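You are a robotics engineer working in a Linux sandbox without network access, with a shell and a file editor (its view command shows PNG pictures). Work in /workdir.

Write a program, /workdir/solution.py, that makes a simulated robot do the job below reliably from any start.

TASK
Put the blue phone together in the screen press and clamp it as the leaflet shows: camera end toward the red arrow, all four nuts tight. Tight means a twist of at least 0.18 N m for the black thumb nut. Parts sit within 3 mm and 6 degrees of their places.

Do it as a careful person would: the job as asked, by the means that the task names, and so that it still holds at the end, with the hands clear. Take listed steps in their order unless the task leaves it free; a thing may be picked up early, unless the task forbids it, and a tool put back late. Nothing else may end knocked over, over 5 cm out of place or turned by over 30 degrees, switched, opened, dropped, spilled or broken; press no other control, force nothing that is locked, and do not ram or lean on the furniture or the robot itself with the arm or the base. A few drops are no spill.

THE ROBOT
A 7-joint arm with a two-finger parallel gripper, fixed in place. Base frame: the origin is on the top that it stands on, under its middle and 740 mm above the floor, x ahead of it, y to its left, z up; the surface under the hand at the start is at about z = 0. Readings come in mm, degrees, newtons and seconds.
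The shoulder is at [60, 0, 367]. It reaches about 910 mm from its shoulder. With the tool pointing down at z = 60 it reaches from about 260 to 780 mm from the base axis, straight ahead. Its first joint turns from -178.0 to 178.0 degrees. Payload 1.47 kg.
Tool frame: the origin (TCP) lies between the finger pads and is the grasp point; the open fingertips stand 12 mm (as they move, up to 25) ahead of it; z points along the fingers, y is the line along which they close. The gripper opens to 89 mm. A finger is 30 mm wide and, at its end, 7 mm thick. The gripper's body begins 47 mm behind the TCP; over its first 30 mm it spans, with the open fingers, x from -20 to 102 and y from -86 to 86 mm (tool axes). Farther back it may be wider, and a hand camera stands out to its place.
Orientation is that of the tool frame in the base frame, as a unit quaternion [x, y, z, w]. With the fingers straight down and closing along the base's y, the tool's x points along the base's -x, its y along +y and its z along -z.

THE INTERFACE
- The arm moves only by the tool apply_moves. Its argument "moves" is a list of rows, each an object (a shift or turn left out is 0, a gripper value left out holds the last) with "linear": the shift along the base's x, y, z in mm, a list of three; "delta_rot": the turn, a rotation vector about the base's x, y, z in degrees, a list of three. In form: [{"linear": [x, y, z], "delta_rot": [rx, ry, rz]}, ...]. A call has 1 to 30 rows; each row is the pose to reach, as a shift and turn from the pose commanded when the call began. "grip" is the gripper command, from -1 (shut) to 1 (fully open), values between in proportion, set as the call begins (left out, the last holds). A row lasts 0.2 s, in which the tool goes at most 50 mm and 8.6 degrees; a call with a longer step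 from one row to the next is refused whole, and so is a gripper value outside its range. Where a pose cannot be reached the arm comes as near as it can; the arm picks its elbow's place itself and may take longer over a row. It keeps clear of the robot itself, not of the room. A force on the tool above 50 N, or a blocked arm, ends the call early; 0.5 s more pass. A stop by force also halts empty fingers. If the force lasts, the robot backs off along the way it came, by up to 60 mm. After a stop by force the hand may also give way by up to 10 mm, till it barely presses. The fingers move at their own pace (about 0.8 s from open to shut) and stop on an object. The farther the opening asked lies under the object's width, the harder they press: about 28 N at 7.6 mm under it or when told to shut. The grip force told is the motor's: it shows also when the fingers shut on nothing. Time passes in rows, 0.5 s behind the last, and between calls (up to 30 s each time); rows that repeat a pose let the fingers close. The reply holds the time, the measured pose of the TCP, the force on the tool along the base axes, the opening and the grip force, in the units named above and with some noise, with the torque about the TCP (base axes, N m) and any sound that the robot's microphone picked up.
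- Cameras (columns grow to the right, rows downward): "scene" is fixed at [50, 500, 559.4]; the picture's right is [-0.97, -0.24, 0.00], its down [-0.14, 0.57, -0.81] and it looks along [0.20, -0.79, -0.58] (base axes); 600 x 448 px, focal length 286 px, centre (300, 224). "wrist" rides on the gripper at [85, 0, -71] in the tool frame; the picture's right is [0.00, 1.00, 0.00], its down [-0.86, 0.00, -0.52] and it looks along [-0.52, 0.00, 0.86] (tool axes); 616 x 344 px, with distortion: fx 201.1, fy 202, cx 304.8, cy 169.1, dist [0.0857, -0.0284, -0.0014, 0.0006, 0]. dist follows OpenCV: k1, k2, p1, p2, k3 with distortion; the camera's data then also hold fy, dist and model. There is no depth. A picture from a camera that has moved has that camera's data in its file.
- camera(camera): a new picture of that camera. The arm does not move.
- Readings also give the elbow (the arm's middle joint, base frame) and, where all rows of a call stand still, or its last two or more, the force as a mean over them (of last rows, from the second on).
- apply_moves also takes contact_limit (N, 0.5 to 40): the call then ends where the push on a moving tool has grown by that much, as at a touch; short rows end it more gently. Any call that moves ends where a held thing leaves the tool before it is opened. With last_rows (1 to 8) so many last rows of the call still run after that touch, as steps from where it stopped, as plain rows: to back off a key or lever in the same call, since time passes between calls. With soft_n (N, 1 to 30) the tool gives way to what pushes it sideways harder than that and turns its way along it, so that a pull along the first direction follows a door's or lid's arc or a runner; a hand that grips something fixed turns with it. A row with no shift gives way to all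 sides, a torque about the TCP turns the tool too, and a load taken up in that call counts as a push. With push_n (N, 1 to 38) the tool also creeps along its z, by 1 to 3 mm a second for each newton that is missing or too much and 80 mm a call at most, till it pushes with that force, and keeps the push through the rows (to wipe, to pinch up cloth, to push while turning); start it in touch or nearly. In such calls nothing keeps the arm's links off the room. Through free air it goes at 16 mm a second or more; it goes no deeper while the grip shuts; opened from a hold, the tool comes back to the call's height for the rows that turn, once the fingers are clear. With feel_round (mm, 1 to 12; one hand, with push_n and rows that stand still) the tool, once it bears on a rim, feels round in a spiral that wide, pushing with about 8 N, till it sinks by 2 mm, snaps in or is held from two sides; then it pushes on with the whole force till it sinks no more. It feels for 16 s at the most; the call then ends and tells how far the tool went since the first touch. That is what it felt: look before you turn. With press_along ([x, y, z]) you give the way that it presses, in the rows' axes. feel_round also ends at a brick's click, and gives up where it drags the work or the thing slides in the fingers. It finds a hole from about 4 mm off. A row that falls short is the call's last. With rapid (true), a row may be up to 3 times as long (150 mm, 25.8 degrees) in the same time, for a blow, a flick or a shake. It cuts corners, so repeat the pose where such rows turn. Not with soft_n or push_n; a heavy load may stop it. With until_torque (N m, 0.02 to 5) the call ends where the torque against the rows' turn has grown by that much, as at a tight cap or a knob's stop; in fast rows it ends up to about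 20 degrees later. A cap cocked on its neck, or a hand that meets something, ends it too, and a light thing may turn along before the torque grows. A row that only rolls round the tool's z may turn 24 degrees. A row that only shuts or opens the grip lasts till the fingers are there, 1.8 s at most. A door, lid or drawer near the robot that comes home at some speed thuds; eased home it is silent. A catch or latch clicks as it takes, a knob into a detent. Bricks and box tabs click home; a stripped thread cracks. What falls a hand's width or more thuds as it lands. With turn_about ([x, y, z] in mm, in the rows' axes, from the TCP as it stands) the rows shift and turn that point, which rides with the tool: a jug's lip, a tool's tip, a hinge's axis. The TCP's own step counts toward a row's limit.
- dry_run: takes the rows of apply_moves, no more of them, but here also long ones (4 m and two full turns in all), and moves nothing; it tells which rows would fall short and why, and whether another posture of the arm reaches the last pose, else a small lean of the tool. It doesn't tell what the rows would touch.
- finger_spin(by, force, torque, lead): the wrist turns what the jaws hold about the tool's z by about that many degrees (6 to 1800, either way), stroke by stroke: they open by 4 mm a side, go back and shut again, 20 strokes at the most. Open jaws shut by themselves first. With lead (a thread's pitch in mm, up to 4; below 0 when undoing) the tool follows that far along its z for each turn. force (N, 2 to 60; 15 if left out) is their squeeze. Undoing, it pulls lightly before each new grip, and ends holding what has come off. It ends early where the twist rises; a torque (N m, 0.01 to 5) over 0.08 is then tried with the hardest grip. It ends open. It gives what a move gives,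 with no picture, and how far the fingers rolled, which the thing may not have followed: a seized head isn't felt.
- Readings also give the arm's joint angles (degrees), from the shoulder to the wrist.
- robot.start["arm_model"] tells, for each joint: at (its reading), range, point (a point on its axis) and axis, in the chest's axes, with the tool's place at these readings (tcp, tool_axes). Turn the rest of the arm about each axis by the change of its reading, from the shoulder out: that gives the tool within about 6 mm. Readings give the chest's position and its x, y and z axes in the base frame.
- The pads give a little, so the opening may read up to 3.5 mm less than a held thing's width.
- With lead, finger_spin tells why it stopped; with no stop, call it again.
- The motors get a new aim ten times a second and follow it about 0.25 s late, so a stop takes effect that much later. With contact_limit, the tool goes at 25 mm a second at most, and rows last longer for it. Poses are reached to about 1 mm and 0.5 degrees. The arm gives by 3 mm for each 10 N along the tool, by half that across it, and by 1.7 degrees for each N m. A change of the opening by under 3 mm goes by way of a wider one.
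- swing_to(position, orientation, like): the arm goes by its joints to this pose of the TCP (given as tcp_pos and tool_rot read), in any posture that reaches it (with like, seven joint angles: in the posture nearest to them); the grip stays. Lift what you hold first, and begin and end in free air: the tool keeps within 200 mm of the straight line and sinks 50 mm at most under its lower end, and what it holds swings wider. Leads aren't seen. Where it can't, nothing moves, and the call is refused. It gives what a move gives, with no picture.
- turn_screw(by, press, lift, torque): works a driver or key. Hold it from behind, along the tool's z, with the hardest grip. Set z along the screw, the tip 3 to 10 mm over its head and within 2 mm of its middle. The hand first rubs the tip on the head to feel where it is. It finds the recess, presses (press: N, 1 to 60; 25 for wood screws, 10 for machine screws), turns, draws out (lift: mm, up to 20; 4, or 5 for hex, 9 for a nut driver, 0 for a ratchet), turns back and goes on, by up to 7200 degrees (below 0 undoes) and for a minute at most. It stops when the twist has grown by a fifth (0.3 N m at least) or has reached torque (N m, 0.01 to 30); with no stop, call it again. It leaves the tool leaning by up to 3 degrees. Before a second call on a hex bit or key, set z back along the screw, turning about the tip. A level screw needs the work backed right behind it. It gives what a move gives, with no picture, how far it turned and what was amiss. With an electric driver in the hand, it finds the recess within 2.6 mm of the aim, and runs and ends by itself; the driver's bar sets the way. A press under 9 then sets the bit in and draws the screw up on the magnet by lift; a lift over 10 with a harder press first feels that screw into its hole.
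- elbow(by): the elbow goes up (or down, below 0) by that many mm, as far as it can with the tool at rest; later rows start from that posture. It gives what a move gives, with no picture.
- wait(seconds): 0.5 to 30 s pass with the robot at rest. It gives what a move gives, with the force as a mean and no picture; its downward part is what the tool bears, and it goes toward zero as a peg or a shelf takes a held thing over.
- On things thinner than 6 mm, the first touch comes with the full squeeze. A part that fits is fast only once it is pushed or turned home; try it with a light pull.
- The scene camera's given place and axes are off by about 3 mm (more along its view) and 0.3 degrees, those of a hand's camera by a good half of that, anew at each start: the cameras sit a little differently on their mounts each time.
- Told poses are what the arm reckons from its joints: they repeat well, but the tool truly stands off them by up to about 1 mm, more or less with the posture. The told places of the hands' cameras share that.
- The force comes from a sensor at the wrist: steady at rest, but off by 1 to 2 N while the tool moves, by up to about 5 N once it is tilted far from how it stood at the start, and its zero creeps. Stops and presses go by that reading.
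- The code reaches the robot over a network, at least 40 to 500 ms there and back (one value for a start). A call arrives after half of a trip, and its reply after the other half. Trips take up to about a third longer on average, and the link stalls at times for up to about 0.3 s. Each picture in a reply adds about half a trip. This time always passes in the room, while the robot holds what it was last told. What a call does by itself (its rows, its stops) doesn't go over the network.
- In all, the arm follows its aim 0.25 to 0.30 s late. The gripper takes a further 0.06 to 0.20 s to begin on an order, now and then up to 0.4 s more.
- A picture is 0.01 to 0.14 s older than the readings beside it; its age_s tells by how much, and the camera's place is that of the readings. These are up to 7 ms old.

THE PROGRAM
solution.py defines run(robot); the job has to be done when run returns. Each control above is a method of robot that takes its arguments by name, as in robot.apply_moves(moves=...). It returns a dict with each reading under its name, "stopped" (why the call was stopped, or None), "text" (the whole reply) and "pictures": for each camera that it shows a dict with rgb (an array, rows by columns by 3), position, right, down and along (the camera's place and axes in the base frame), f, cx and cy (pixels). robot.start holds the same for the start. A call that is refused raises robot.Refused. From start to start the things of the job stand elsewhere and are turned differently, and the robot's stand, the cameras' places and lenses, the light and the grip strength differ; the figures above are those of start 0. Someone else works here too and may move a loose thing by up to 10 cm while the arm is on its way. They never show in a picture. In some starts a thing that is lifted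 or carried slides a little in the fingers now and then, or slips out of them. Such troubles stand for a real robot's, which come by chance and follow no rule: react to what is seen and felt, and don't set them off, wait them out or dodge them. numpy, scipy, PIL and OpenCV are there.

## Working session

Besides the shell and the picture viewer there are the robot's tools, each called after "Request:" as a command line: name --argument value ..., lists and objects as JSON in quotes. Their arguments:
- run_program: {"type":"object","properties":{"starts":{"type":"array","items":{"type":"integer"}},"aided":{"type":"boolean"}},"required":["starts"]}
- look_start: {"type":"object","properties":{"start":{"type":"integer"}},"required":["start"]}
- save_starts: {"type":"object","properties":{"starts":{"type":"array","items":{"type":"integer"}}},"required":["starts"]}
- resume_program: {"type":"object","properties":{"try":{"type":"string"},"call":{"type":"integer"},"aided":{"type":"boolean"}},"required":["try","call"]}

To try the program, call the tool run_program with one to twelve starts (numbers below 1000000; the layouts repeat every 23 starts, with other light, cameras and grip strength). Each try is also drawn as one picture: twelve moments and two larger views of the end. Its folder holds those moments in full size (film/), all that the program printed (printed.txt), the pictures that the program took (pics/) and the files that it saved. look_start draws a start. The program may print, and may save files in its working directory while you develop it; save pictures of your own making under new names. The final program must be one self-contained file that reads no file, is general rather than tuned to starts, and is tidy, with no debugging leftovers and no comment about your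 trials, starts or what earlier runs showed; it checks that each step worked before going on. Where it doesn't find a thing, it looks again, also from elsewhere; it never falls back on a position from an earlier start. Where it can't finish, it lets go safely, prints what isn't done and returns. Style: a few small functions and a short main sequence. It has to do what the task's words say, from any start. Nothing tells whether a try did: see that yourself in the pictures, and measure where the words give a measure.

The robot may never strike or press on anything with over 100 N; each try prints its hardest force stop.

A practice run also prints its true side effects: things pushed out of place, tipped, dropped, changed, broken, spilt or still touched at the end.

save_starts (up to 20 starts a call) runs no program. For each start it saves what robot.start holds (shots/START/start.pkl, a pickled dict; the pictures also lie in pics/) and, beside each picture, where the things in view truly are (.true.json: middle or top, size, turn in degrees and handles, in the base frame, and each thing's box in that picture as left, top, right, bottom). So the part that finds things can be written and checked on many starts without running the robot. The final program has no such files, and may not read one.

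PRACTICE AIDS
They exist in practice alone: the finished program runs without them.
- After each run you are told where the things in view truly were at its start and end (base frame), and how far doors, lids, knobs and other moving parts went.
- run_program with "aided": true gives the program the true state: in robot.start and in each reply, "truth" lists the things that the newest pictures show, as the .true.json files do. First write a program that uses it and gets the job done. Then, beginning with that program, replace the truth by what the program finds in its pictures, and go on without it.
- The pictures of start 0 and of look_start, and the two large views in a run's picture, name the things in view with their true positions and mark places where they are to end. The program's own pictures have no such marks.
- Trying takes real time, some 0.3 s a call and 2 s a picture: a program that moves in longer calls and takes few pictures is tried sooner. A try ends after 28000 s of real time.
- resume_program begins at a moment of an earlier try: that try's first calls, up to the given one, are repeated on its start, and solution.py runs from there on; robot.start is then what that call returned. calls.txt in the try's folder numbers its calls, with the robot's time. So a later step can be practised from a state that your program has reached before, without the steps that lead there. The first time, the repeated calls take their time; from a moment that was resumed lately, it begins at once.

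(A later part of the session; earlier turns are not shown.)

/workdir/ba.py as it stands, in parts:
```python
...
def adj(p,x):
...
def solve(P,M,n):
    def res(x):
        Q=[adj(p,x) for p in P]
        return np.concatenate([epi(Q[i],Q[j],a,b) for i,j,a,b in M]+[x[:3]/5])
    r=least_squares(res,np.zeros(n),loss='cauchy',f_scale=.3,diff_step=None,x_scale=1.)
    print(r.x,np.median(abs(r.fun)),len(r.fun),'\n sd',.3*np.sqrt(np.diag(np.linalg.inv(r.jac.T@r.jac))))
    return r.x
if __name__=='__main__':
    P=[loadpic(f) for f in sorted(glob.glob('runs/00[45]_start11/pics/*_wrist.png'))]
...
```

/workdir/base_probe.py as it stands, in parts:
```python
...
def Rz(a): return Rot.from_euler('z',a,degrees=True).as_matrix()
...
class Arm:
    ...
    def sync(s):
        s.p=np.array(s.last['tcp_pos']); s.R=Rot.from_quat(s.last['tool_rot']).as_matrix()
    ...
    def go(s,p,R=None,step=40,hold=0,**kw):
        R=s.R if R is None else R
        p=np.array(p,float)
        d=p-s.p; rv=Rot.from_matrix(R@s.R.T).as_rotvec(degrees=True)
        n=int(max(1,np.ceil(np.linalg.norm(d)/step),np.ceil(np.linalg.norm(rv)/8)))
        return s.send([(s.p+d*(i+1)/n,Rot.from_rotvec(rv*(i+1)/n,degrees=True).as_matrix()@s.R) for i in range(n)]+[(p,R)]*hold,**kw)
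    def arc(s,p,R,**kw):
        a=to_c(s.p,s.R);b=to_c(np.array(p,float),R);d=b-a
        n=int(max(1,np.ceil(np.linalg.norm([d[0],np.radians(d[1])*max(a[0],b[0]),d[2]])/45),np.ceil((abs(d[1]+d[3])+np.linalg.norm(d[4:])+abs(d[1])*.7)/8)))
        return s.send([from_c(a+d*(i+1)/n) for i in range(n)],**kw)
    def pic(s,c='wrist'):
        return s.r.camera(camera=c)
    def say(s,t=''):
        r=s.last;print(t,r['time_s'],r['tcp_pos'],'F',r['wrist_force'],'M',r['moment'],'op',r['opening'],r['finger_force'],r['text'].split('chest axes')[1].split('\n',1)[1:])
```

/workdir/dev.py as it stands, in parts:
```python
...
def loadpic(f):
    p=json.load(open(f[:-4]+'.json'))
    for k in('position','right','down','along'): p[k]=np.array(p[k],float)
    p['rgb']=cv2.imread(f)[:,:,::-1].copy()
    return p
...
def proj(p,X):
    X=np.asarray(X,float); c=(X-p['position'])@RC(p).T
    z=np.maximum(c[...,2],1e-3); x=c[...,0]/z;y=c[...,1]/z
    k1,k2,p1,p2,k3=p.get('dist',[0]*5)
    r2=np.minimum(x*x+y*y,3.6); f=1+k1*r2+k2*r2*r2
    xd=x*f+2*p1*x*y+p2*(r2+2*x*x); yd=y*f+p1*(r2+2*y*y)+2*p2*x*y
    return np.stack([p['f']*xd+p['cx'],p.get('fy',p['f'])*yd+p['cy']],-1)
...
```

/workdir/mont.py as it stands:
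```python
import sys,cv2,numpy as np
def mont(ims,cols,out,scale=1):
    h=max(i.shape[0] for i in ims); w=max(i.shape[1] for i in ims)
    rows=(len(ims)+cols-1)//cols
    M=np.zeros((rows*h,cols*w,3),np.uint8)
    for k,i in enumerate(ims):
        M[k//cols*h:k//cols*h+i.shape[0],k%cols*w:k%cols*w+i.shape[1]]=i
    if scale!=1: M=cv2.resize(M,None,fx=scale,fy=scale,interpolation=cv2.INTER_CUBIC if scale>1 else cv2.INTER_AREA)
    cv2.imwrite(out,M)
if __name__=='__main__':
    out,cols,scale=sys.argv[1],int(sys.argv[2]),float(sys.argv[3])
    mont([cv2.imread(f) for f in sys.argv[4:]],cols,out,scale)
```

View /workdir/tmp/a.png

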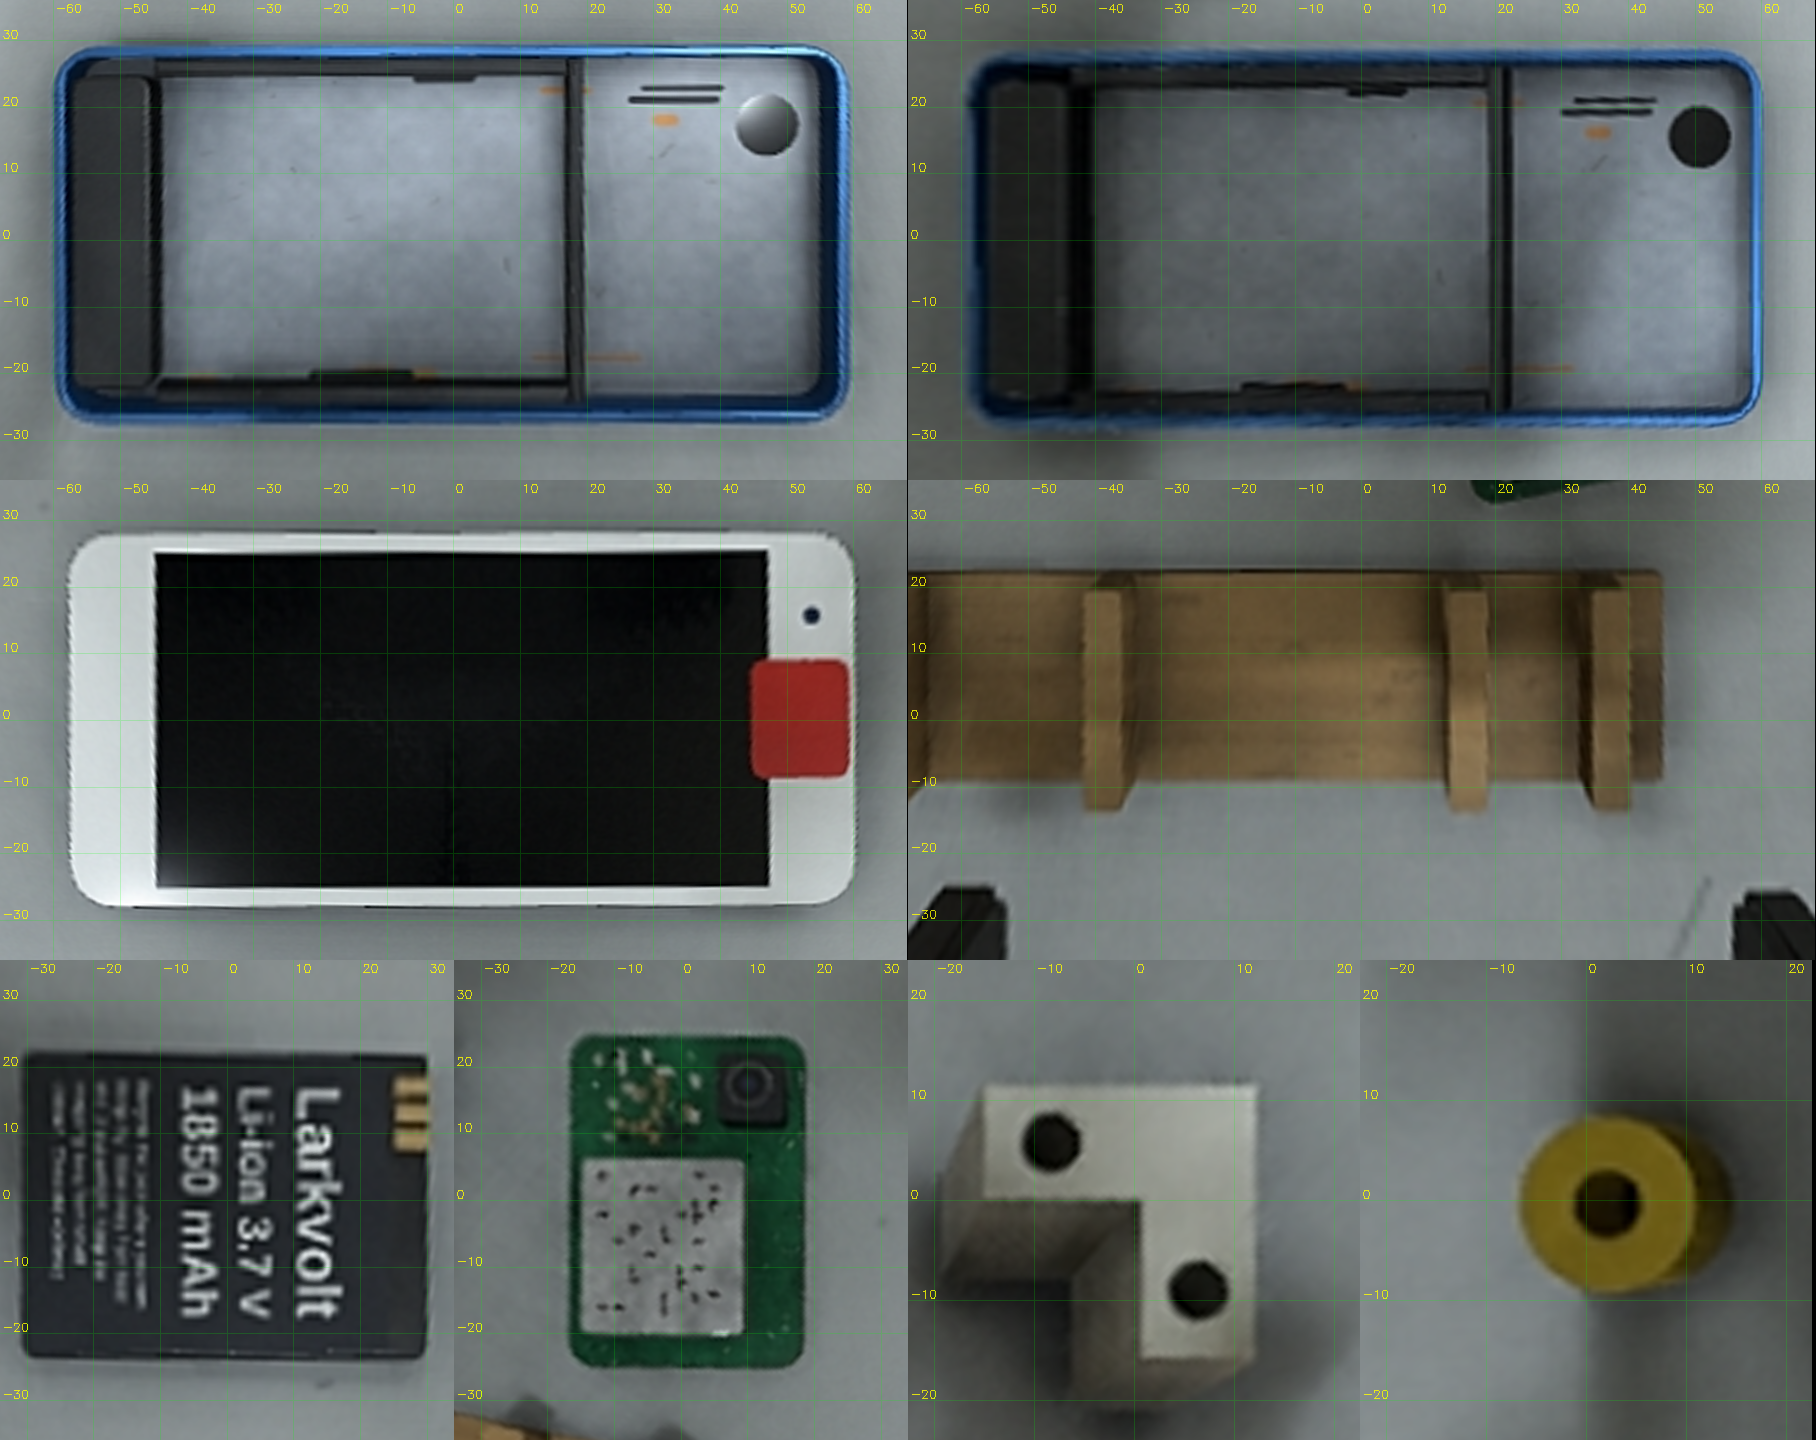

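View /workdir/tmp/b.png

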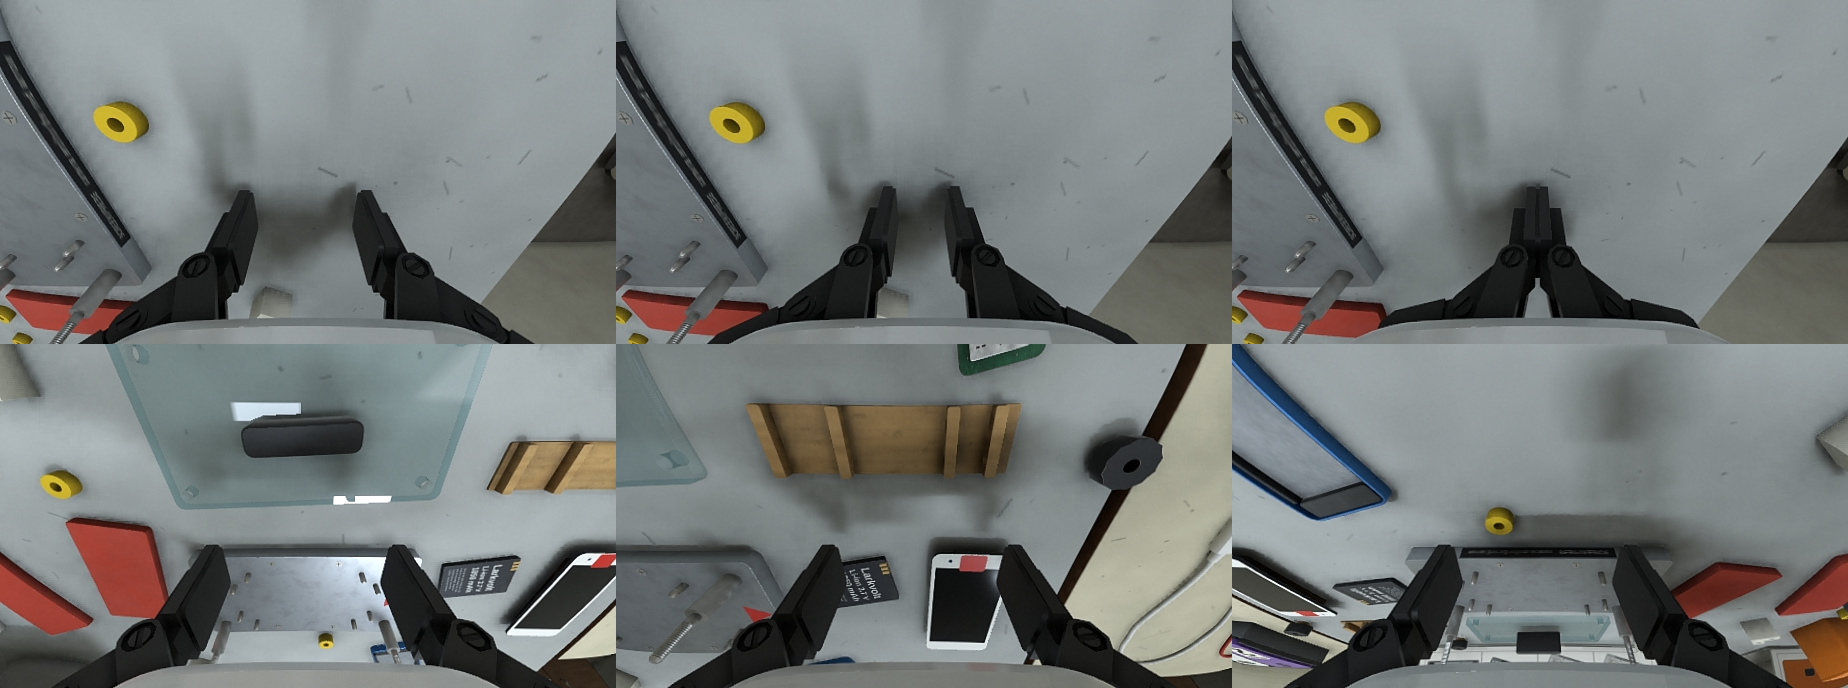

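```bash
cd /workdir; mkdir -p src; cat > src/a_geom.py <<'E'
"""Assembles the blue phone in the screen press and clamps it.

Lengths are mm, angles degrees, poses 4x4 matrices. A part's frame has its origin on its
underside and x toward its camera end; the press's frame has x along the red arrow.
"""
from dataclasses import dataclass, field
from itertools import combinations, product

import cv2
import numpy as np
from scipy.spatial.transform import Rotation


# ---------------------------------------------------------------- poses

def pose(xyz=(0, 0, 0), turn=(0, 0, 0)):
    """Pose (or stack of poses) from a shift and a rotation vector."""
    T = np.zeros(np.broadcast(xyz, turn).shape[:-1] + (4, 4))
    T[..., :3, :3] = Rotation.from_rotvec(np.array(turn, float), degrees=True).as_matrix()
    T[..., :3, 3] = xyz
    T[..., 3, 3] = 1
    return T


def at(x=0.0, y=0.0, z=0.0, yaw=0.0):
    return pose((x, y, z), (0, 0, yaw))


def carry(T, points):
    return np.asarray(points, float) @ np.swapaxes(T[..., :3, :3], -1, -2) + (
        T[:3, 3] if T.ndim == 2 else T[:, None, :3, 3])


def twist(T):
    """Shift and rotation vector of a pose, as six numbers."""
    return np.r_[T[:3, 3], Rotation.from_matrix(T[:3, :3]).as_rotvec(degrees=True)]


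def nudge(T, step):
    """The pose shifted, and turned about its own origin, along the outer frame's axes."""
    step = np.asarray(step, float)
    moved = pose(turn=step[..., 3:]) @ T
    moved[..., :3, 3] = T[:3, 3] + step[..., :3]
    return moved


def wrap(angle):
    return (angle + 180) % 360 - 180


def yaw_of(T):
    return np.degrees(np.arctan2(T[1, 0], T[0, 0]))


def tilt_of(T):
    return np.degrees(np.arccos(min(1.0, abs(T[2, 2]))))


inv, norm = np.linalg.inv, np.linalg.norm
DOWN = pose(turn=(180, 0, 0))
CORNERS = [(1, 1), (-1, -1), (1, -1), (-1, 1)]


# ---------------------------------------------------------------- shapes

@dataclass
class Slab:
    """An upright prism with rounded corners; without height it is a painted mark."""
    x: float
    y: float
    length: float
    width: float
    radius: float
    foot: float
    top: float
    colour: str = ""

    def outline_distance(self, p):
        qx = abs(p[..., 0] - self.x) - self.length / 2 + self.radius
        qy = abs(p[..., 1] - self.y) - self.width / 2 + self.radius
        return (np.hypot(np.maximum(qx, 0), np.maximum(qy, 0))
                + np.minimum(np.maximum(qx, qy), 0) - self.radius)

    def distance(self, p):
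        side = self.outline_distance(p)
        up = np.maximum(p[..., 2] - self.top, self.foot - p[..., 2])
        return (np.hypot(np.maximum(side, 0), np.maximum(up, 0))
                + np.minimum(np.maximum(side, up), 0))

    def outline(self, step):
        """Points round the slab at height zero, and their outward normals."""
        half = np.array([self.length / 2, self.width / 2, 0]) - [self.radius, self.radius, 0]
        ends = half * np.array([(1, -1, 0), (1, 1, 0), (-1, 1, 0), (-1, -1, 0), (1, -1, 0)])
        centres, angles = [], []
        for k in range(4):
            for t in spread(norm(ends[k + 1] - ends[k]) / step):
                centres.append(ends[k] + t * (ends[k + 1] - ends[k]))
                angles.append(k)
            for t in spread(self.radius * 1.6 / min(step, 2.5)):
                centres.append(ends[k + 1])
                angles.append(k + t)
        angles = np.array(angles) * np.pi / 2
        normals = np.c_[np.cos(angles), np.sin(angles), 0 * angles]
        return np.array(centres) + self.radius * normals + [self.x, self.y, 0], normals


def spread(count):
    count = int(np.ceil(count))
    return (np.arange(count) + 0.5) / max(count, 1)


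def disc(x, y, diameter, foot, top, colour=""):
    return Slab(x, y, diameter, diameter, diameter / 2, foot, top, colour)


class Shape:
    """A thing made of slabs, with the edges and the coloured spots that a camera sees of it."""

    def __init__(self, *slabs, step=2.5, polygon=()):
        self.slabs = slabs
        self.solids = [s for s in slabs if s.top > s.foot]
        rims = [rim for s in slabs for rim in self._rims(s, step)]
        for a, b in zip(np.array(polygon), np.roll(polygon, -1, 0)):
            points = a + spread(norm(b - a) / 1.5)[1:-1, None] * (b - a)
            normal = np.cross(b - a, [0, 0, 1]) / norm(b - a)
            rims.append((points, normal + 0 * points, np.zeros(len(points), bool)))
        self.rim, self.normal, self.is_foot = map(np.concatenate, zip(*rims))

    def _rims(self, slab, step):
        points, normals = slab.outline(step)
        for z in {slab.foot, slab.top}:
            inward = 0 if slab.top == slab.foot else 0.3 if z == slab.foot else -0.3
            keep = (self.distance(points + 0.3 * normals + [0, 0, z + inward]) > 0) | (inward == 0)
            yield points[keep] + [0, 0, z], normals[keep], np.full(keep.sum(), inward > 0)

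    def distance(self, points):
        return np.min([s.distance(points) for s in self.solids], axis=0)

    def hides(self, points, eye):
        """Which of the points lie behind this shape, seen from the eye (all in its frame)."""
        hidden = np.zeros(len(points), bool)
        rays = (eye - points) / (eye[2] - points[:, 2:])
        for s in self.solids:
            rise = np.linspace(s.top, s.foot, 2 + int((s.top - s.foot) / 3))[:, None] - points[:, 2]
            inside = s.outline_distance(points + rise[..., None] * rays) < -0.2
            hidden |= (inside & (rise > 0.3)).any(0) & (s.distance(points) > -0.3)
        return hidden

    def edges(self, eye):
        """Points on the edges that show from the eye, and the edges' directions."""
        facing = ((eye - self.rim) * self.normal).sum(1) > 0
        shown = facing | ~self.is_foot
        points, along = [self.rim[shown]], [np.cross([0, 0, 1], self.normal[shown])]
        for s in self.solids:
            away = np.array([s.x - eye[0], s.y - eye[1], 0])
            if s.length == 2 * s.radius and norm(away) > 4 * s.radius:
                sine = s.radius / norm(away)
                for side, t in product((1, -1), spread((s.top - s.foot) / 2.5)):
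                    out = side * np.cross([0, 0, 1], away) * np.sqrt(1 - sine ** 2) - away * sine
                    points.append([out * sine + [s.x, s.y, s.foot + t * (s.top - s.foot)]])
                    along.append([[0, 0, side]])
        points, along = np.concatenate(points), np.concatenate(along)
        shown = ~self.hides(points, eye)
        return points[shown], along[shown]
E
cat > t2.py <<'E'
from dev import *
exec(open('src/a_geom.py').read())
from ba import adj
from scipy.optimize import least_squares
def samp(img,uv): return cv2.remap(img,uv.astype(np.float32),None,cv2.INTER_CUBIC,borderMode=cv2.BORDER_REPLICATE)
def measure(p,X,T,w):
    u=proj(p,X);t=proj(p,X+T)-u;t/=norm(t,axis=1)[:,None];n=t[:,::-1]*[1,-1]
    s=np.arange(-w-1.5,w+1.6,.5)
    if 'img' not in p: p['img']=cv2.GaussianBlur(p['rgb'].astype(np.float32),(0,0),.6)
    I=sum(samp(p['img'],u[:,None]+s[:,None]*n[:,None]+k*t[:,None]) for k in(-1,0,1))/3
    g=norm(I[:,2:]-I[:,:-2],axis=2);c=g[:,1:-1];s=s[2:-2]
    sc=np.where((c>=g[:,2:])&(c>=g[:,:-2]),np.sqrt(c),0)*np.exp(-(s/w)**2)
    k=sc.argmax(1);i=np.arange(len(k));a,b,d=g[i,k],g[i,k+1],g[i,k+2]
    off=s[k]+.25*(a-d)/np.minimum(a-2*b+d,-1e-6)
    ok=(sc.max(1)>0)&(u[:,0]>4)&(u[:,0]<611)&(u[:,1]>4)&((u[:,1]<186)|((abs(u[:,0]-307)<45)&(u[:,1]<300)))
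    return u+np.where(ok,off,0)[:,None]*n,n,np.clip((b-4)/15,0,1)*ok
def press(d):
    L,W,px,py,qx,qy,ox,oy,sh,tp,a0,a1,aw,pd,ph,od,td=d
    S=[Slab(0,0,L,W,6,-.01,0)]
    for a,b in CORNERS:
        S+=[disc(a*px,b*py,pd,0,ph),disc(a*qx,b*qy,pd,0,ph),disc(a*ox,b*oy,od,0,sh),disc(a*ox,b*oy,td,sh,tp)]
    return S,[(a0,-aw,0),(a1,0,0),(a0,aw,0)]
def fitall(P,mk,d0,T0,cal,freecal,step=3,freed=None):
    d=np.array(d0,float);x=np.zeros(6);cal=np.array(cal,float);nd=len(d)
    def shape(d): S,poly=mk(d);return Shape(*S,step=step,polygon=poly)
    dv=np.zeros((len(P),6))
    for w in (3,2,1.5,1.5,1,1):
        sh=shape(d);T=nudge(T0,x);obs=[]
        S0,poly0=mk(d)
        for k,p in enumerate(P):
            q=adj(p,cal);Tk=nudge(T,dv[k]);X,D=sh.edges(carry(inv(Tk),q['position']))
            uv,n,wt=measure(q,carry(Tk,X),D@Tk[:3,:3].T,w)
            own=np.argmin([np.hypot(s.outline_distance(X),np.maximum(0,np.maximum(X[:,2]-s.top,s.foot-X[:,2]))) for s in S0],0)
            onp=np.array([abs(S0[o].outline_distance(xx))>.01 for o,xx in zip(own,X)])
            J=np.zeros((len(X),3,nd))
            for j in range(nd):
                S1,poly1=mk(d+np.eye(nd)[j])
                for o,(a,b) in enumerate(zip(S0,S1)):
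                    m=(own==o)&~onp;Y=X[m]
                    J[m,:,j]=np.c_[b.x+(Y[:,0]-a.x)*b.length/a.length,b.y+(Y[:,1]-a.y)*b.width/a.width,b.top+(Y[:,2]-a.top)*(b.top-b.foot)/max(a.top-a.foot,1e-6)]-Y
                if onp.any():
                    B=np.c_[X[onp,:2],np.ones(onp.sum())]@inv(np.c_[np.array(poly0)[:,:2],np.ones(3)]);J[onp,:,j]=B@np.array(poly1)-X[onp]
            m=wt>0;obs.append((X[m],J[m],uv[m],n[m],wt[m]))
        def one(k,v,e):
            X,J,uv,n,wt=obs[k]
            return ((proj(adj(P[k],v[6:18]),carry(nudge(nudge(T0,v[:6]),e),X+J@(v[18:]-d)))-uv)*n).sum(1)
        v=np.r_[x,cal,d];nv=len(v);N=nv+6*len(P)
        for it in range(3):
            H=np.zeros((N,N));g=np.zeros(N);rs=[]
            for k in range(len(P)):
                r=one(k,v,dv[k]);rs.append(r)
                Jk=np.array([(one(k,v+1e-3*e,dv[k])-r)*1e3 for e in np.eye(nv)]+[(one(k,v,dv[k]+1e-3*e)-r)*1e3 for e in np.eye(6)]).T
                W=obs[k][4]/(1+(r/(.3*w))**2)/.5**2;ix=np.r_[:nv,nv+6*k:nv+6*k+6]
                H[np.ix_(ix,ix)]+=Jk.T@(Jk*W[:,None]);g[ix]+=Jk.T@(W*r)
            pr=1/np.r_[[50]*3,[5]*3,np.where(freecal,5,1e-4),np.where(freed,5,1e-4) if freed is not None else [5]*nd]**2
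            pv=np.tile(1/np.array([.3,.3,.3,.07,.07,.07])**2,len(P))
            H+=np.diag(np.r_[pr,pv]);g[nv:]+=pv*dv.ravel()
            st=-np.linalg.solve(H,g);v=v+st[:nv];dv=dv+st[nv:].reshape(-1,6)
        x,cal,d=v[:6],v[6:18],v[18:]
    print('pose',twist(nudge(T0,x)),'\ncal',cal,'\ndims',d,'med',np.median(abs(np.concatenate(rs))))
    return nudge(T0,x),cal,dv
if __name__=='__main__':
    fs=sorted(glob.glob('runs/005_start11/pics/*_wrist.png'))[9:19]+sorted(glob.glob('runs/004_start11/pics/*_wrist.png'))[14:18]+[sorted(glob.glob('runs/007_start11/pics/*_wrist.png'))[k] for k in (17,29,30)]
    P=[loadpic(f) for f in fs]
    d0=[202,111,52,35.7,67,20.5,86,40,26,49,79.5,97.5,10.5,5,9,12,6]
    c0=[-0.3,0.7,-1.3,0,0.1,0.13,0,0,-.5,-.5,0,0]
    for fc in ([1]*6+[0]*6,[1]*12):
        T,cal,dv=fitall(P,press,d0,at(241,-354.5,11.5,-90),c0,fc)
    print(np.c_[dv,[p['position'] for p in P],[np.degrees(np.arctan2(p['right'][1],p['right'][0])) for p in P]])
E
time python3 t2.py
```

```text
pose [ 240.67 -354.46    7.52   -0.     -0.02  -89.97] 
cal [ 0.03 -0.31  1.38  0.17  0.02  0.16 -0.    0.   -0.5  -0.5  -0.    0.  ] 
dims [204.04 111.98  51.99  35.43  67.02  20.42  86.13  40.04  26.56  49.61  80.15  98.1   10.99   4.93   8.87  11.86   5.91] med 0.15745132876546475
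pose [ 240.67 -354.49    7.43   -0.01   -0.02  -89.97] 
cal [ 0.06  0.11  0.63  0.    0.01  0.16  1.09  0.85 -0.5   0.64 -0.14  0.04] 
dims [203.95 111.88  51.97  35.4   67.    20.4   86.1   40.02  26.69  49.87  80.12  98.06  10.98   4.93   8.91  11.86   5.91] med 0.15387637748633404
[[  -0.27   -0.07    0.25   -0.01   -0.01   -0.01  184.   -309.5   170.4    89.83]
 [   0.33    0.07    0.44   -0.02   -0.02   -0.    184.4  -380.1   171.     89.81]
 [   0.3     0.06    0.22    0.03   -0.02    0.04  184.7  -450.2   170.7    89.82]
 [   0.15   -0.33    0.25    0.02    0.03    0.09  234.3  -259.8   170.5     0.13]
 [   0.26   -0.37    0.1     0.     -0.01    0.02  234.6  -330.1   170.2     0.21]
 [   0.33    0.13   -0.2     0.02   -0.02    0.01  235.4  -399.7   171.2     0.22]
 [  -0.39    0.1    -0.32    0.01    0.02   -0.02  259.1  -361.1   170.4   -23.48]
 [  -0.55    0.13   -0.64    0.03    0.     -0.05  259.8  -385.9   170.4   -22.96]
 [  -0.38    0.14   -0.4     0.04    0.01   -0.04  257.4  -419.8   171.2   -22.45]
 [   0.02   -0.07   -0.03   -0.07   -0.03   -0.04  105.4  -502.3   105.3   155.59]
 [  -0.23   -0.2    -0.14   -0.02    0.04   -0.05  144.7  -379.8   220.6    89.97]
 [  -0.14    0.31    0.43    0.05   -0.05    0.03  194.8  -379.6   170.6    90.01]
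 [  -0.36   -0.05    0.14   -0.02   -0.      0.01  145.5  -299.3   170.9    89.97]
 [   0.13   -0.04    0.2    -0.02    0.02    0.02  145.1  -459.9   170.8    89.98]
 [   0.14    0.41    0.25   -0.     -0.02    0.01  236.2  -522.6   145.2    99.62]
 [   0.35   -0.12   -0.27   -0.04    0.02   -0.04  421.8  -354.8   140.6   -90.15]
 [   0.3    -0.07   -0.28   -0.      0.03    0.    457.4  -354.5   140.1   -90.11]]
real	0m8.067s
user	0m11.543s
sys	0m0.180s
```

```bash
cd /workdir
cat > exp_common.py <<'E'
def tip(op): return -30+np.sqrt(55**2-(op/2-9)**2)
def G(op): return op/44.5-1
PC=np.array([240.7,-354.5,0]);PY=-90
def P(x,y,z=0): return PC+Rz(PY)@[x,y,z]
def settle(a,p,n=3):
    for k in range(n):
        e=np.array(p)-a.last['tcp_pos']
        if np.linalg.norm(e)<.25: break
        a.go(a.p+e)
def pick(a,xy,yaw,w,zt,sq=8,m=12):
    R=Rz(yaw)@DOWN
    a.arc([*(np.array(xy)-(Rz(yaw)@[45,0,0])[:2]),120],R,grip=G(w+m));a.pic()
    a.go([*xy,120]);p=[*xy,tip(w)+zt];a.go([*xy,p[2]+22]);a.go(p,step=8,contact_limit=6);settle(a,p)
    a.go(a.p,grip=G(w-sq),hold=3);a.say('grip')
    a.go([*xy,130]);a.pic()
def place(a,xy,yaw,z,w,hov=15,feel=False,m=7,lim=4,rel=True):
    R=Rz(yaw)@DOWN
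    a.arc([*xy[:2],130],R);p=[*xy[:2],z+hov];a.go(p);settle(a,p);a.pic()
    a.go(a.p-[0,0,hov+3],step=2,contact_limit=lim);a.say(f'down want {z:.1f}')
    if feel and a.last['tcp_pos'][2]>z+2:
        a.go(a.p,hold=2,push_n=8,feel_round=3);a.say('feel');a.sync()
    if not rel: return
    a.go(a.p,grip=G(w+m),hold=3);a.say('open')
    a.go([*a.p[:2],130]);a.pic()
E
cat base_probe.py exp_common.py > solution.py; sed -i "s/print('STOP'.*s.sync(); break/s.sync(); break/" solution.py base_probe.py; cat >> solution.py <<'E'
def run(robot):
    a=Arm(robot)
    R=Rz(-90)@DOWN;p=P(0,0,110)
    a.arc(p,R)
    for d in ([30,0,0],[-30,0,0],[30,0,0],[-30,0,0],[0,30,0],[0,-30,0]):
        a.go(p+d);a.go(p);q=[a.last['tcp_pos']];a.pic()
        for k in range(3):
            a.go(a.p+p-a.last['tcp_pos']);q.append(a.last['tcp_pos'])
        print((np.array(q)-p).ravel())
    a.go(p,grip=G(30));a.go(P(0,0,45));a.go(P(0,0,25),step=1,contact_limit=2);a.say('press top +24.7');a.go(p)
    for (x,y,yaw),(sx,sy),syaw in zip([(356,-68,-139),(428,-185,-86),(91,-209,-121),(528,-96,120)],[(1,1),(-1,1),(1,-1),(-1,-1)],[0,90,-90,180]):
        ty=wrap(yaw-syaw);py=-90
        if x>400: ty=wrap(ty+180) if x>500 else ty; py=90 if x>500 else -90
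        c=np.array([x,y])+(Rz(yaw)@[-2,-2,0])[:2]
        pick(a,c,ty,28,6)
        place(a,P(sx*59,sy*27.4),py,tip(28)+16,28,feel=True)
    pick(a,(268,-189),-10,57,1.5);place(a,P(0,0),-90,tip(57)+11.5,57,hov=26,feel=True)
    pick(a,(82,-484),-162,57,2);place(a,P(0,0),-90,tip(57)+20,57,hov=18,feel=True)
    pick(a,(261,-518),-79,46,1);place(a,P(-12.5,0),-90,tip(46)+26,46,hov=10)
    pick(a,(426,-602),-78,51,.5,m=8);place(a,P(39.7,0),-90,tip(51)+26,51,hov=10)
E
```

```text
(no output)
```

Request:
run_program --starts '[11]' --aided true

```text
start 11: the program ran to its end; ended at 304 s after 212 calls; force stops 4, the hardest at 65 N; side effects: none; picture: runs/008_start11/film.png
truly, at the start (base frame, mm): cream corner block middle [356.0, -68.0, 11.0], turned -139.0 degrees; cream corner block middle [428.0, -185.0, 11.0], turned -86.0 degrees; cream corner block middle [528.0, -96.0, 11.0], turned 120.0 degrees; cream corner block middle [91.0, -209.0, 11.0], turned -121.0 degrees; red press pad middle [268.0, -189.0, 4.0], turned -10.0 degrees; red press pad middle [243.0, -72.0, 4.0], turned 19.0 degrees; blue phone body middle [82.0, -484.0, 4.0], turned -162.0 degrees; small main board middle [426.0, -602.0, 3.0], turned -78.0 degrees; slim black battery middle [261.0, -518.0, 2.0], turned -79.0 degrees; white touch screen middle [240.0, -606.0, 10.0], turned -2.0 degrees; clear press plate middle [397.0, -354.0, 16.0], turned -88.0 degrees; yellow buffer middle [149.0, -380.0, 5.0], turned 36.0 degrees; yellow buffer middle [315.0, 17.0, 5.0], turned 91.0 degrees; yellow buffer middle [383.0, -126.0, 5.0], turned -124.0 degrees; yellow buffer middle [361.0, -184.0, 5.0], turned 13.0 degrees; black thumb nut middle [458.0, -488.0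, 7.0], turned -88.0 degrees
truly, at the end (base frame, mm): cream corner block middle [268.0, -414.0, 23.0], turned -90.0 degrees; cream corner block middle [268.0, -296.0, 23.0], turned 0.0 degrees; cream corner block middle [538.0, -49.0, 11.0], turned 155.0 degrees; cream corner block middle [213.0, -414.0, 23.0], turned 180.0 degrees; red press pad middle [154.0, -346.0, 15.0], turned -121.0 degrees; red press pad middle [243.0, -72.0, 4.0], turned 19.0 degrees; blue phone body middle [239.0, -354.0, 16.0], turned -90.0 degrees; small main board middle [424.0, -602.0, 3.0], turned -79.0 degrees; slim black battery middle [240.0, -340.0, 16.0], turned -90.0 degrees; white touch screen middle [240.0, -606.0, 10.0], turned -2.0 degrees; clear press plate middle [396.0, -353.0, 16.0], turned -88.0 degrees; yellow buffer middle [383.0, -126.0, 5.0], turned -124.0 degrees; yellow buffer middle [361.0, -184.0, 5.0], turned 13.0 degrees; black thumb nut middle [418.0, -477.0, 7.0], turned -27.0 degrees; black thumb nut middle [617.0, -601.0, 7.0], turned 7.0 degrees; black thumb nut middle [529.0, -566.0, 7.0], turned 167.0 degrees
e']
open 177.7 [212.6, -295.2, 37.8] F [0.1, -0.6, -0.1] M [0.1, 0.01, 0.0] op 35.0 0.0 ['stops so far: 4, the hardest at 65 N']
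grip 191.4 [267.7, -188.9, 23.8] F [0.3, -0.8, 0.4] M [0.08, 0.04, -0.01] op 56.6 20.5 ['stops so far: 4, the hardest at 65 N']
down want 32.9 204.1 [240.9, -354.5, 36.0] F [0.1, -0.4, 0.2] M [0.09, 0.02, 0.0] op 48.6 0.1 ["stops so far: 4, the hardest at 65 N\nstopped in row 14: the force on the tool changed by as much as was asked; the commanded pose now lies on the row's line, as far along as the tool got"]
feel 221.2 [242.1, -359.2, 36.0] F [0.4, 2.6, 7.3] M [0.09, -0.02, 0.02] op 48.6 0.6 ['stops so far: 4, the hardest at 65 N']
open 223.3 [241.8, -359.2, 36.1] F [0.1, -0.6, -0.1] M [0.1, 0.01, 0.0] op 63.5 0.0 ['stops so far: 4, the hardest at 65 N']
grip 236.3 [82.3, -483.9, 23.4] F [0.2, -1.1, 0.2] M [0.1, 0.02, 0.0] op 57.4 20.5 ['stops so far: 4, the hardest at 65 N']
down want 41.4 246.8 [241.2, -355.1, 54.3] F [-0.2, -0.8, 0.2] M [0.15, 0.03, 0.01] op 57.4 20.5 ["stops so far: 4, the hardest at 65 N\nstopped in row 5: the force on the tool changed by as much as was asked; the commanded pose now lies on the row's line, as far along as the tool got"]
feel 253.3 [239.3, -353.9, 39.3] F [0.1, -1.0, 1.1] M [0.09, 0.0, 0.03] op 57.4 19.7 ['stops so far: 4, the hardest at 65 N\nstopped in row 3: it sank and bears again, or is held from two sides; the commanded pose is now the measured one']
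open 255.1 [239.3, -353.9, 39.2] F [0.1, -0.6, -0.1] M [0.09, 0.02, 0.0] op 63.8 0.1 ['stops so far: 4, the hardest at 65 N']
grip 267.0 [261.4, -517.9, 25.3] F [0.2, -0.2, 2.5] M [0.11, 0.04, 0.01] op 46.0 21.9 ['stops so far: 4, the hardest at 65 N']
down want 49.2 276.6 [241.5, -341.9, 46.1] F [0.4, -0.7, -0.3] M [0.1, 0.04, 0.0] op 46.0 22.3 ['stops so far: 4, the hardest at 65 N']
open 278.3 [241.5, -341.9, 46.3] F [0.2, -0.7, -0.2] M [0.1, 0.02, -0.01] op 53.2 0.1 ['stops so far: 4, the hardest at 65 N']
grip 290.8 [425.2, -604.6, 26.5] F [-1.3, 0.2, 9.4] M [0.12, 0.1, -0.01] op 44.1 4.1 ['stops so far: 4, the hardest at 65 N']
down want 48.5 300.6 [240.5, -394.1, 47.6] F [0.2, -0.6, -0.5] M [0.1, 0.01, 0.0] op 42.9 0.0 ["stops so far: 4, the hardest at 65 N\nstopped in row 7: the force on the tool changed by as much as was asked; the commanded pose now lies on the row's line, as far along as the tool got"]
open 302.5 [240.9, -393.9, 47.3] F [0.3, -0.7, -1.4] M [0.13, 0.05, 0.01] op 57.8 0.0 ['stops so far: 4, the hardest at 65 N']
```

```bash
cd /workdir; head -24 runs/008_start11/printed.txt | cut -c1-190; python3 - <<'E'
from t2 import *
fs=sorted(glob.glob('runs/008_start11/pics/*_wrist.png'))[1:]
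print(len(fs))
mont([cv2.imread(fs[k]) for k in (7,8,17,18,23,24,27,28,31,32,33,34)],3,'tmp/b.png')
d0=[204,112,52,35.4,67,20.4,86,40,26.5,49.7,80,98,11,5,9,12,6]
c0=[0,-1.6,-0.8,0.17,0.02,0.16,0,0,-.5,-.5,0,0]
T,cal,dv=fitall([loadpic(f) for f in fs[:6]],press,d0,at(241,-354.5,10,-90),c0,[0]*12,freed=[0]*17)
print(dv)
E
```

```text
[ 0.4 -0.1  0.  -0.1  0.1  0.  -0.1  0.1  0.   0.   0.1  0. ]
[-0.1  0.3 -0.1  0.1  0.2  0.  -0.1 -0.7 -0.2  0.   0.3 -0.3]
[-0.3 -0.3  0.7  0.7  0.  -0.4 -0.4 -0.1 -0.6 -0.3  0.  -0.5]
[-0.2  0.5 -0.2  0.5 -0.5  0.  -0.6 -0.5  0.8  0.7  0.6 -0.4]
[ 0.3 -0.2 -0.7  0.1 -0.1  1.2  0.1  0.1  0.   0.1  0.1  0.1]
[ 0.4 -0.3  0.  -0.6  0.2 -0.4  0.3 -0.2  0.9  0.1  0.  -0.4]
press top +24.7 36.6 [240.7, -354.1, 36.5] F [0.0, -0.6, 0.1] M [0.09, 0.0, 0.0] op 30.4 0.2 ["stopped in row 10: the force on the tool changed by as much as was asked; the commanded pose no
grip 49.7 [355.5, -65.0, 30.9] F [0.2, -0.3, 0.2] M [0.05, 0.02, -0.01] op 28.1 22.3 []
down want 40.8 58.5 [268.3, -412.6, 44.7] F [0.0, 1.0, 0.5] M [0.08, -0.01, -0.02] op 28.1 22.0 ["stopped in row 7: the force on the tool changed by as much as was asked; the commanded pose 
feel 67.8 [268.5, -411.9, 43.4] F [0.1, -0.6, 0.1] M [0.09, 0.0, 0.0] op 28.1 21.4 ['stopped in row 3: it sank and bears again, or is held from two sides; the commanded pose is now the measu
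open 69.7 [268.5, -411.9, 43.3] F [0.1, -0.4, 0.1] M [0.07, 0.02, -0.01] op 35.3 0.0 []
grip 83.6 [426.1, -182.6, 30.5] F [0.0, -0.4, 0.0] M [0.08, -0.01, 0.0] op 28.1 21.9 []
down want 40.8 95.2 [268.4, -297.3, 42.6] F [0.1, -3.1, 0.1] M [0.01, 0.06, 0.02] op 28.1 21.6 ["stopped in row 9: the force on the tool changed by as much as was asked; the commanded pose n
open 97.1 [268.4, -295.9, 42.3] F [0.1, -0.5, -0.1] M [0.08, 0.01, 0.0] op 35.3 0.1 []
grip 110.0 [90.4, -206.0, 30.7] F [0.3, -0.7, 0.1] M [0.11, 0.02, 0.0] op 28.1 21.5 []
down want 40.8 119.7 [213.6, -413.2, 53.5] F [0.2, -0.6, 0.2] M [0.08, 0.01, 0.01] op 28.1 21.2 ["stops so far: 1, the hardest at 50 N\nstopped in row 3: the force on the tool changed by as 
feel 137.0 [214.8, -411.0, 51.5] F [-1.4, 2.0, 8.2] M [0.1, 0.08, 0.07] op 28.1 22.0 ['stops so far: 1, the hardest at 50 N']
open 139.1 [214.7, -411.0, 51.6] F [0.2, -0.3, -0.2] M [0.05, 0.03, 0.0] op 35.3 0.0 ['stops so far: 1, the hardest at 50 N']
grip 161.6 [519.9, -88.1, 47.8] F [-14.7, -1.3, 8.6] M [-0.09, 0.35, -0.25] op 23.6 4.8 ['stops so far: 4, the hardest at 65 N']
down want 40.8 172.3 [214.1, -294.8, 46.9] F [-0.6, -0.4, 0.3] M [0.08, 0.03, 0.0] op 19.8 0.0 ["stops so far: 4, the hardest at 65 N\nstopped in row 7: the force on the tool changed by as m
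feel 175.8 [212.6, -295.2, 37.8] F [-0.3, -0.5, 0.7] M [0.1, 0.01, -0.01] op 19.8 0.5 ['stops so far: 4, the hardest at 65 N\nstopped in row 3: it sank and bears again, or is held from two s
open 177.7 [212.6, -295.2, 37.8] F [0.1, -0.6, -0.1] M [0.1, 0.01, 0.0] op 35.0 0.0 ['stops so far: 4, the hardest at 65 N']
grip 191.4 [267.7, -188.9, 23.8] F [0.3, -0.8, 0.4] M [0.08, 0.04, -0.01] op 56.6 20.5 ['stops so far: 4, the hardest at 65 N']
down want 32.9 204.1 [240.9, -354.5, 36.0] F [0.1, -0.4, 0.2] M [0.09, 0.02, 0.0] op 48.6 0.1 ["stops so far: 4, the hardest at 65 N\nstopped in row 14: the force on the tool changed by as m
38
pose [ 240.57 -356.51    8.38   -0.16   -0.07  -89.93] 
cal [ 0.   -1.6  -0.8   0.17  0.02  0.16  0.    0.   -0.5  -0.5  -0.   -0.  ] 
dims [204.  112.   52.   35.4  67.   20.4  86.   40.   26.5  49.7  80.   98.   11.    5.    9.   12.    6. ] med 0.3165686681213441
[[-0.02  0.16 -0.06 -0.05  0.   -0.01]
 [ 0.16  0.3  -0.33 -0.09  0.02  0.01]
 [-0.05 -0.22  0.14  0.11  0.   -0.01]
 [ 0.14 -0.31  0.09  0.08 -0.01  0.01]
 [-0.06  0.2   0.27 -0.03 -0.01 -0.02]
 [-0.16 -0.13 -0.12 -0.02 -0.    0.01]]
```

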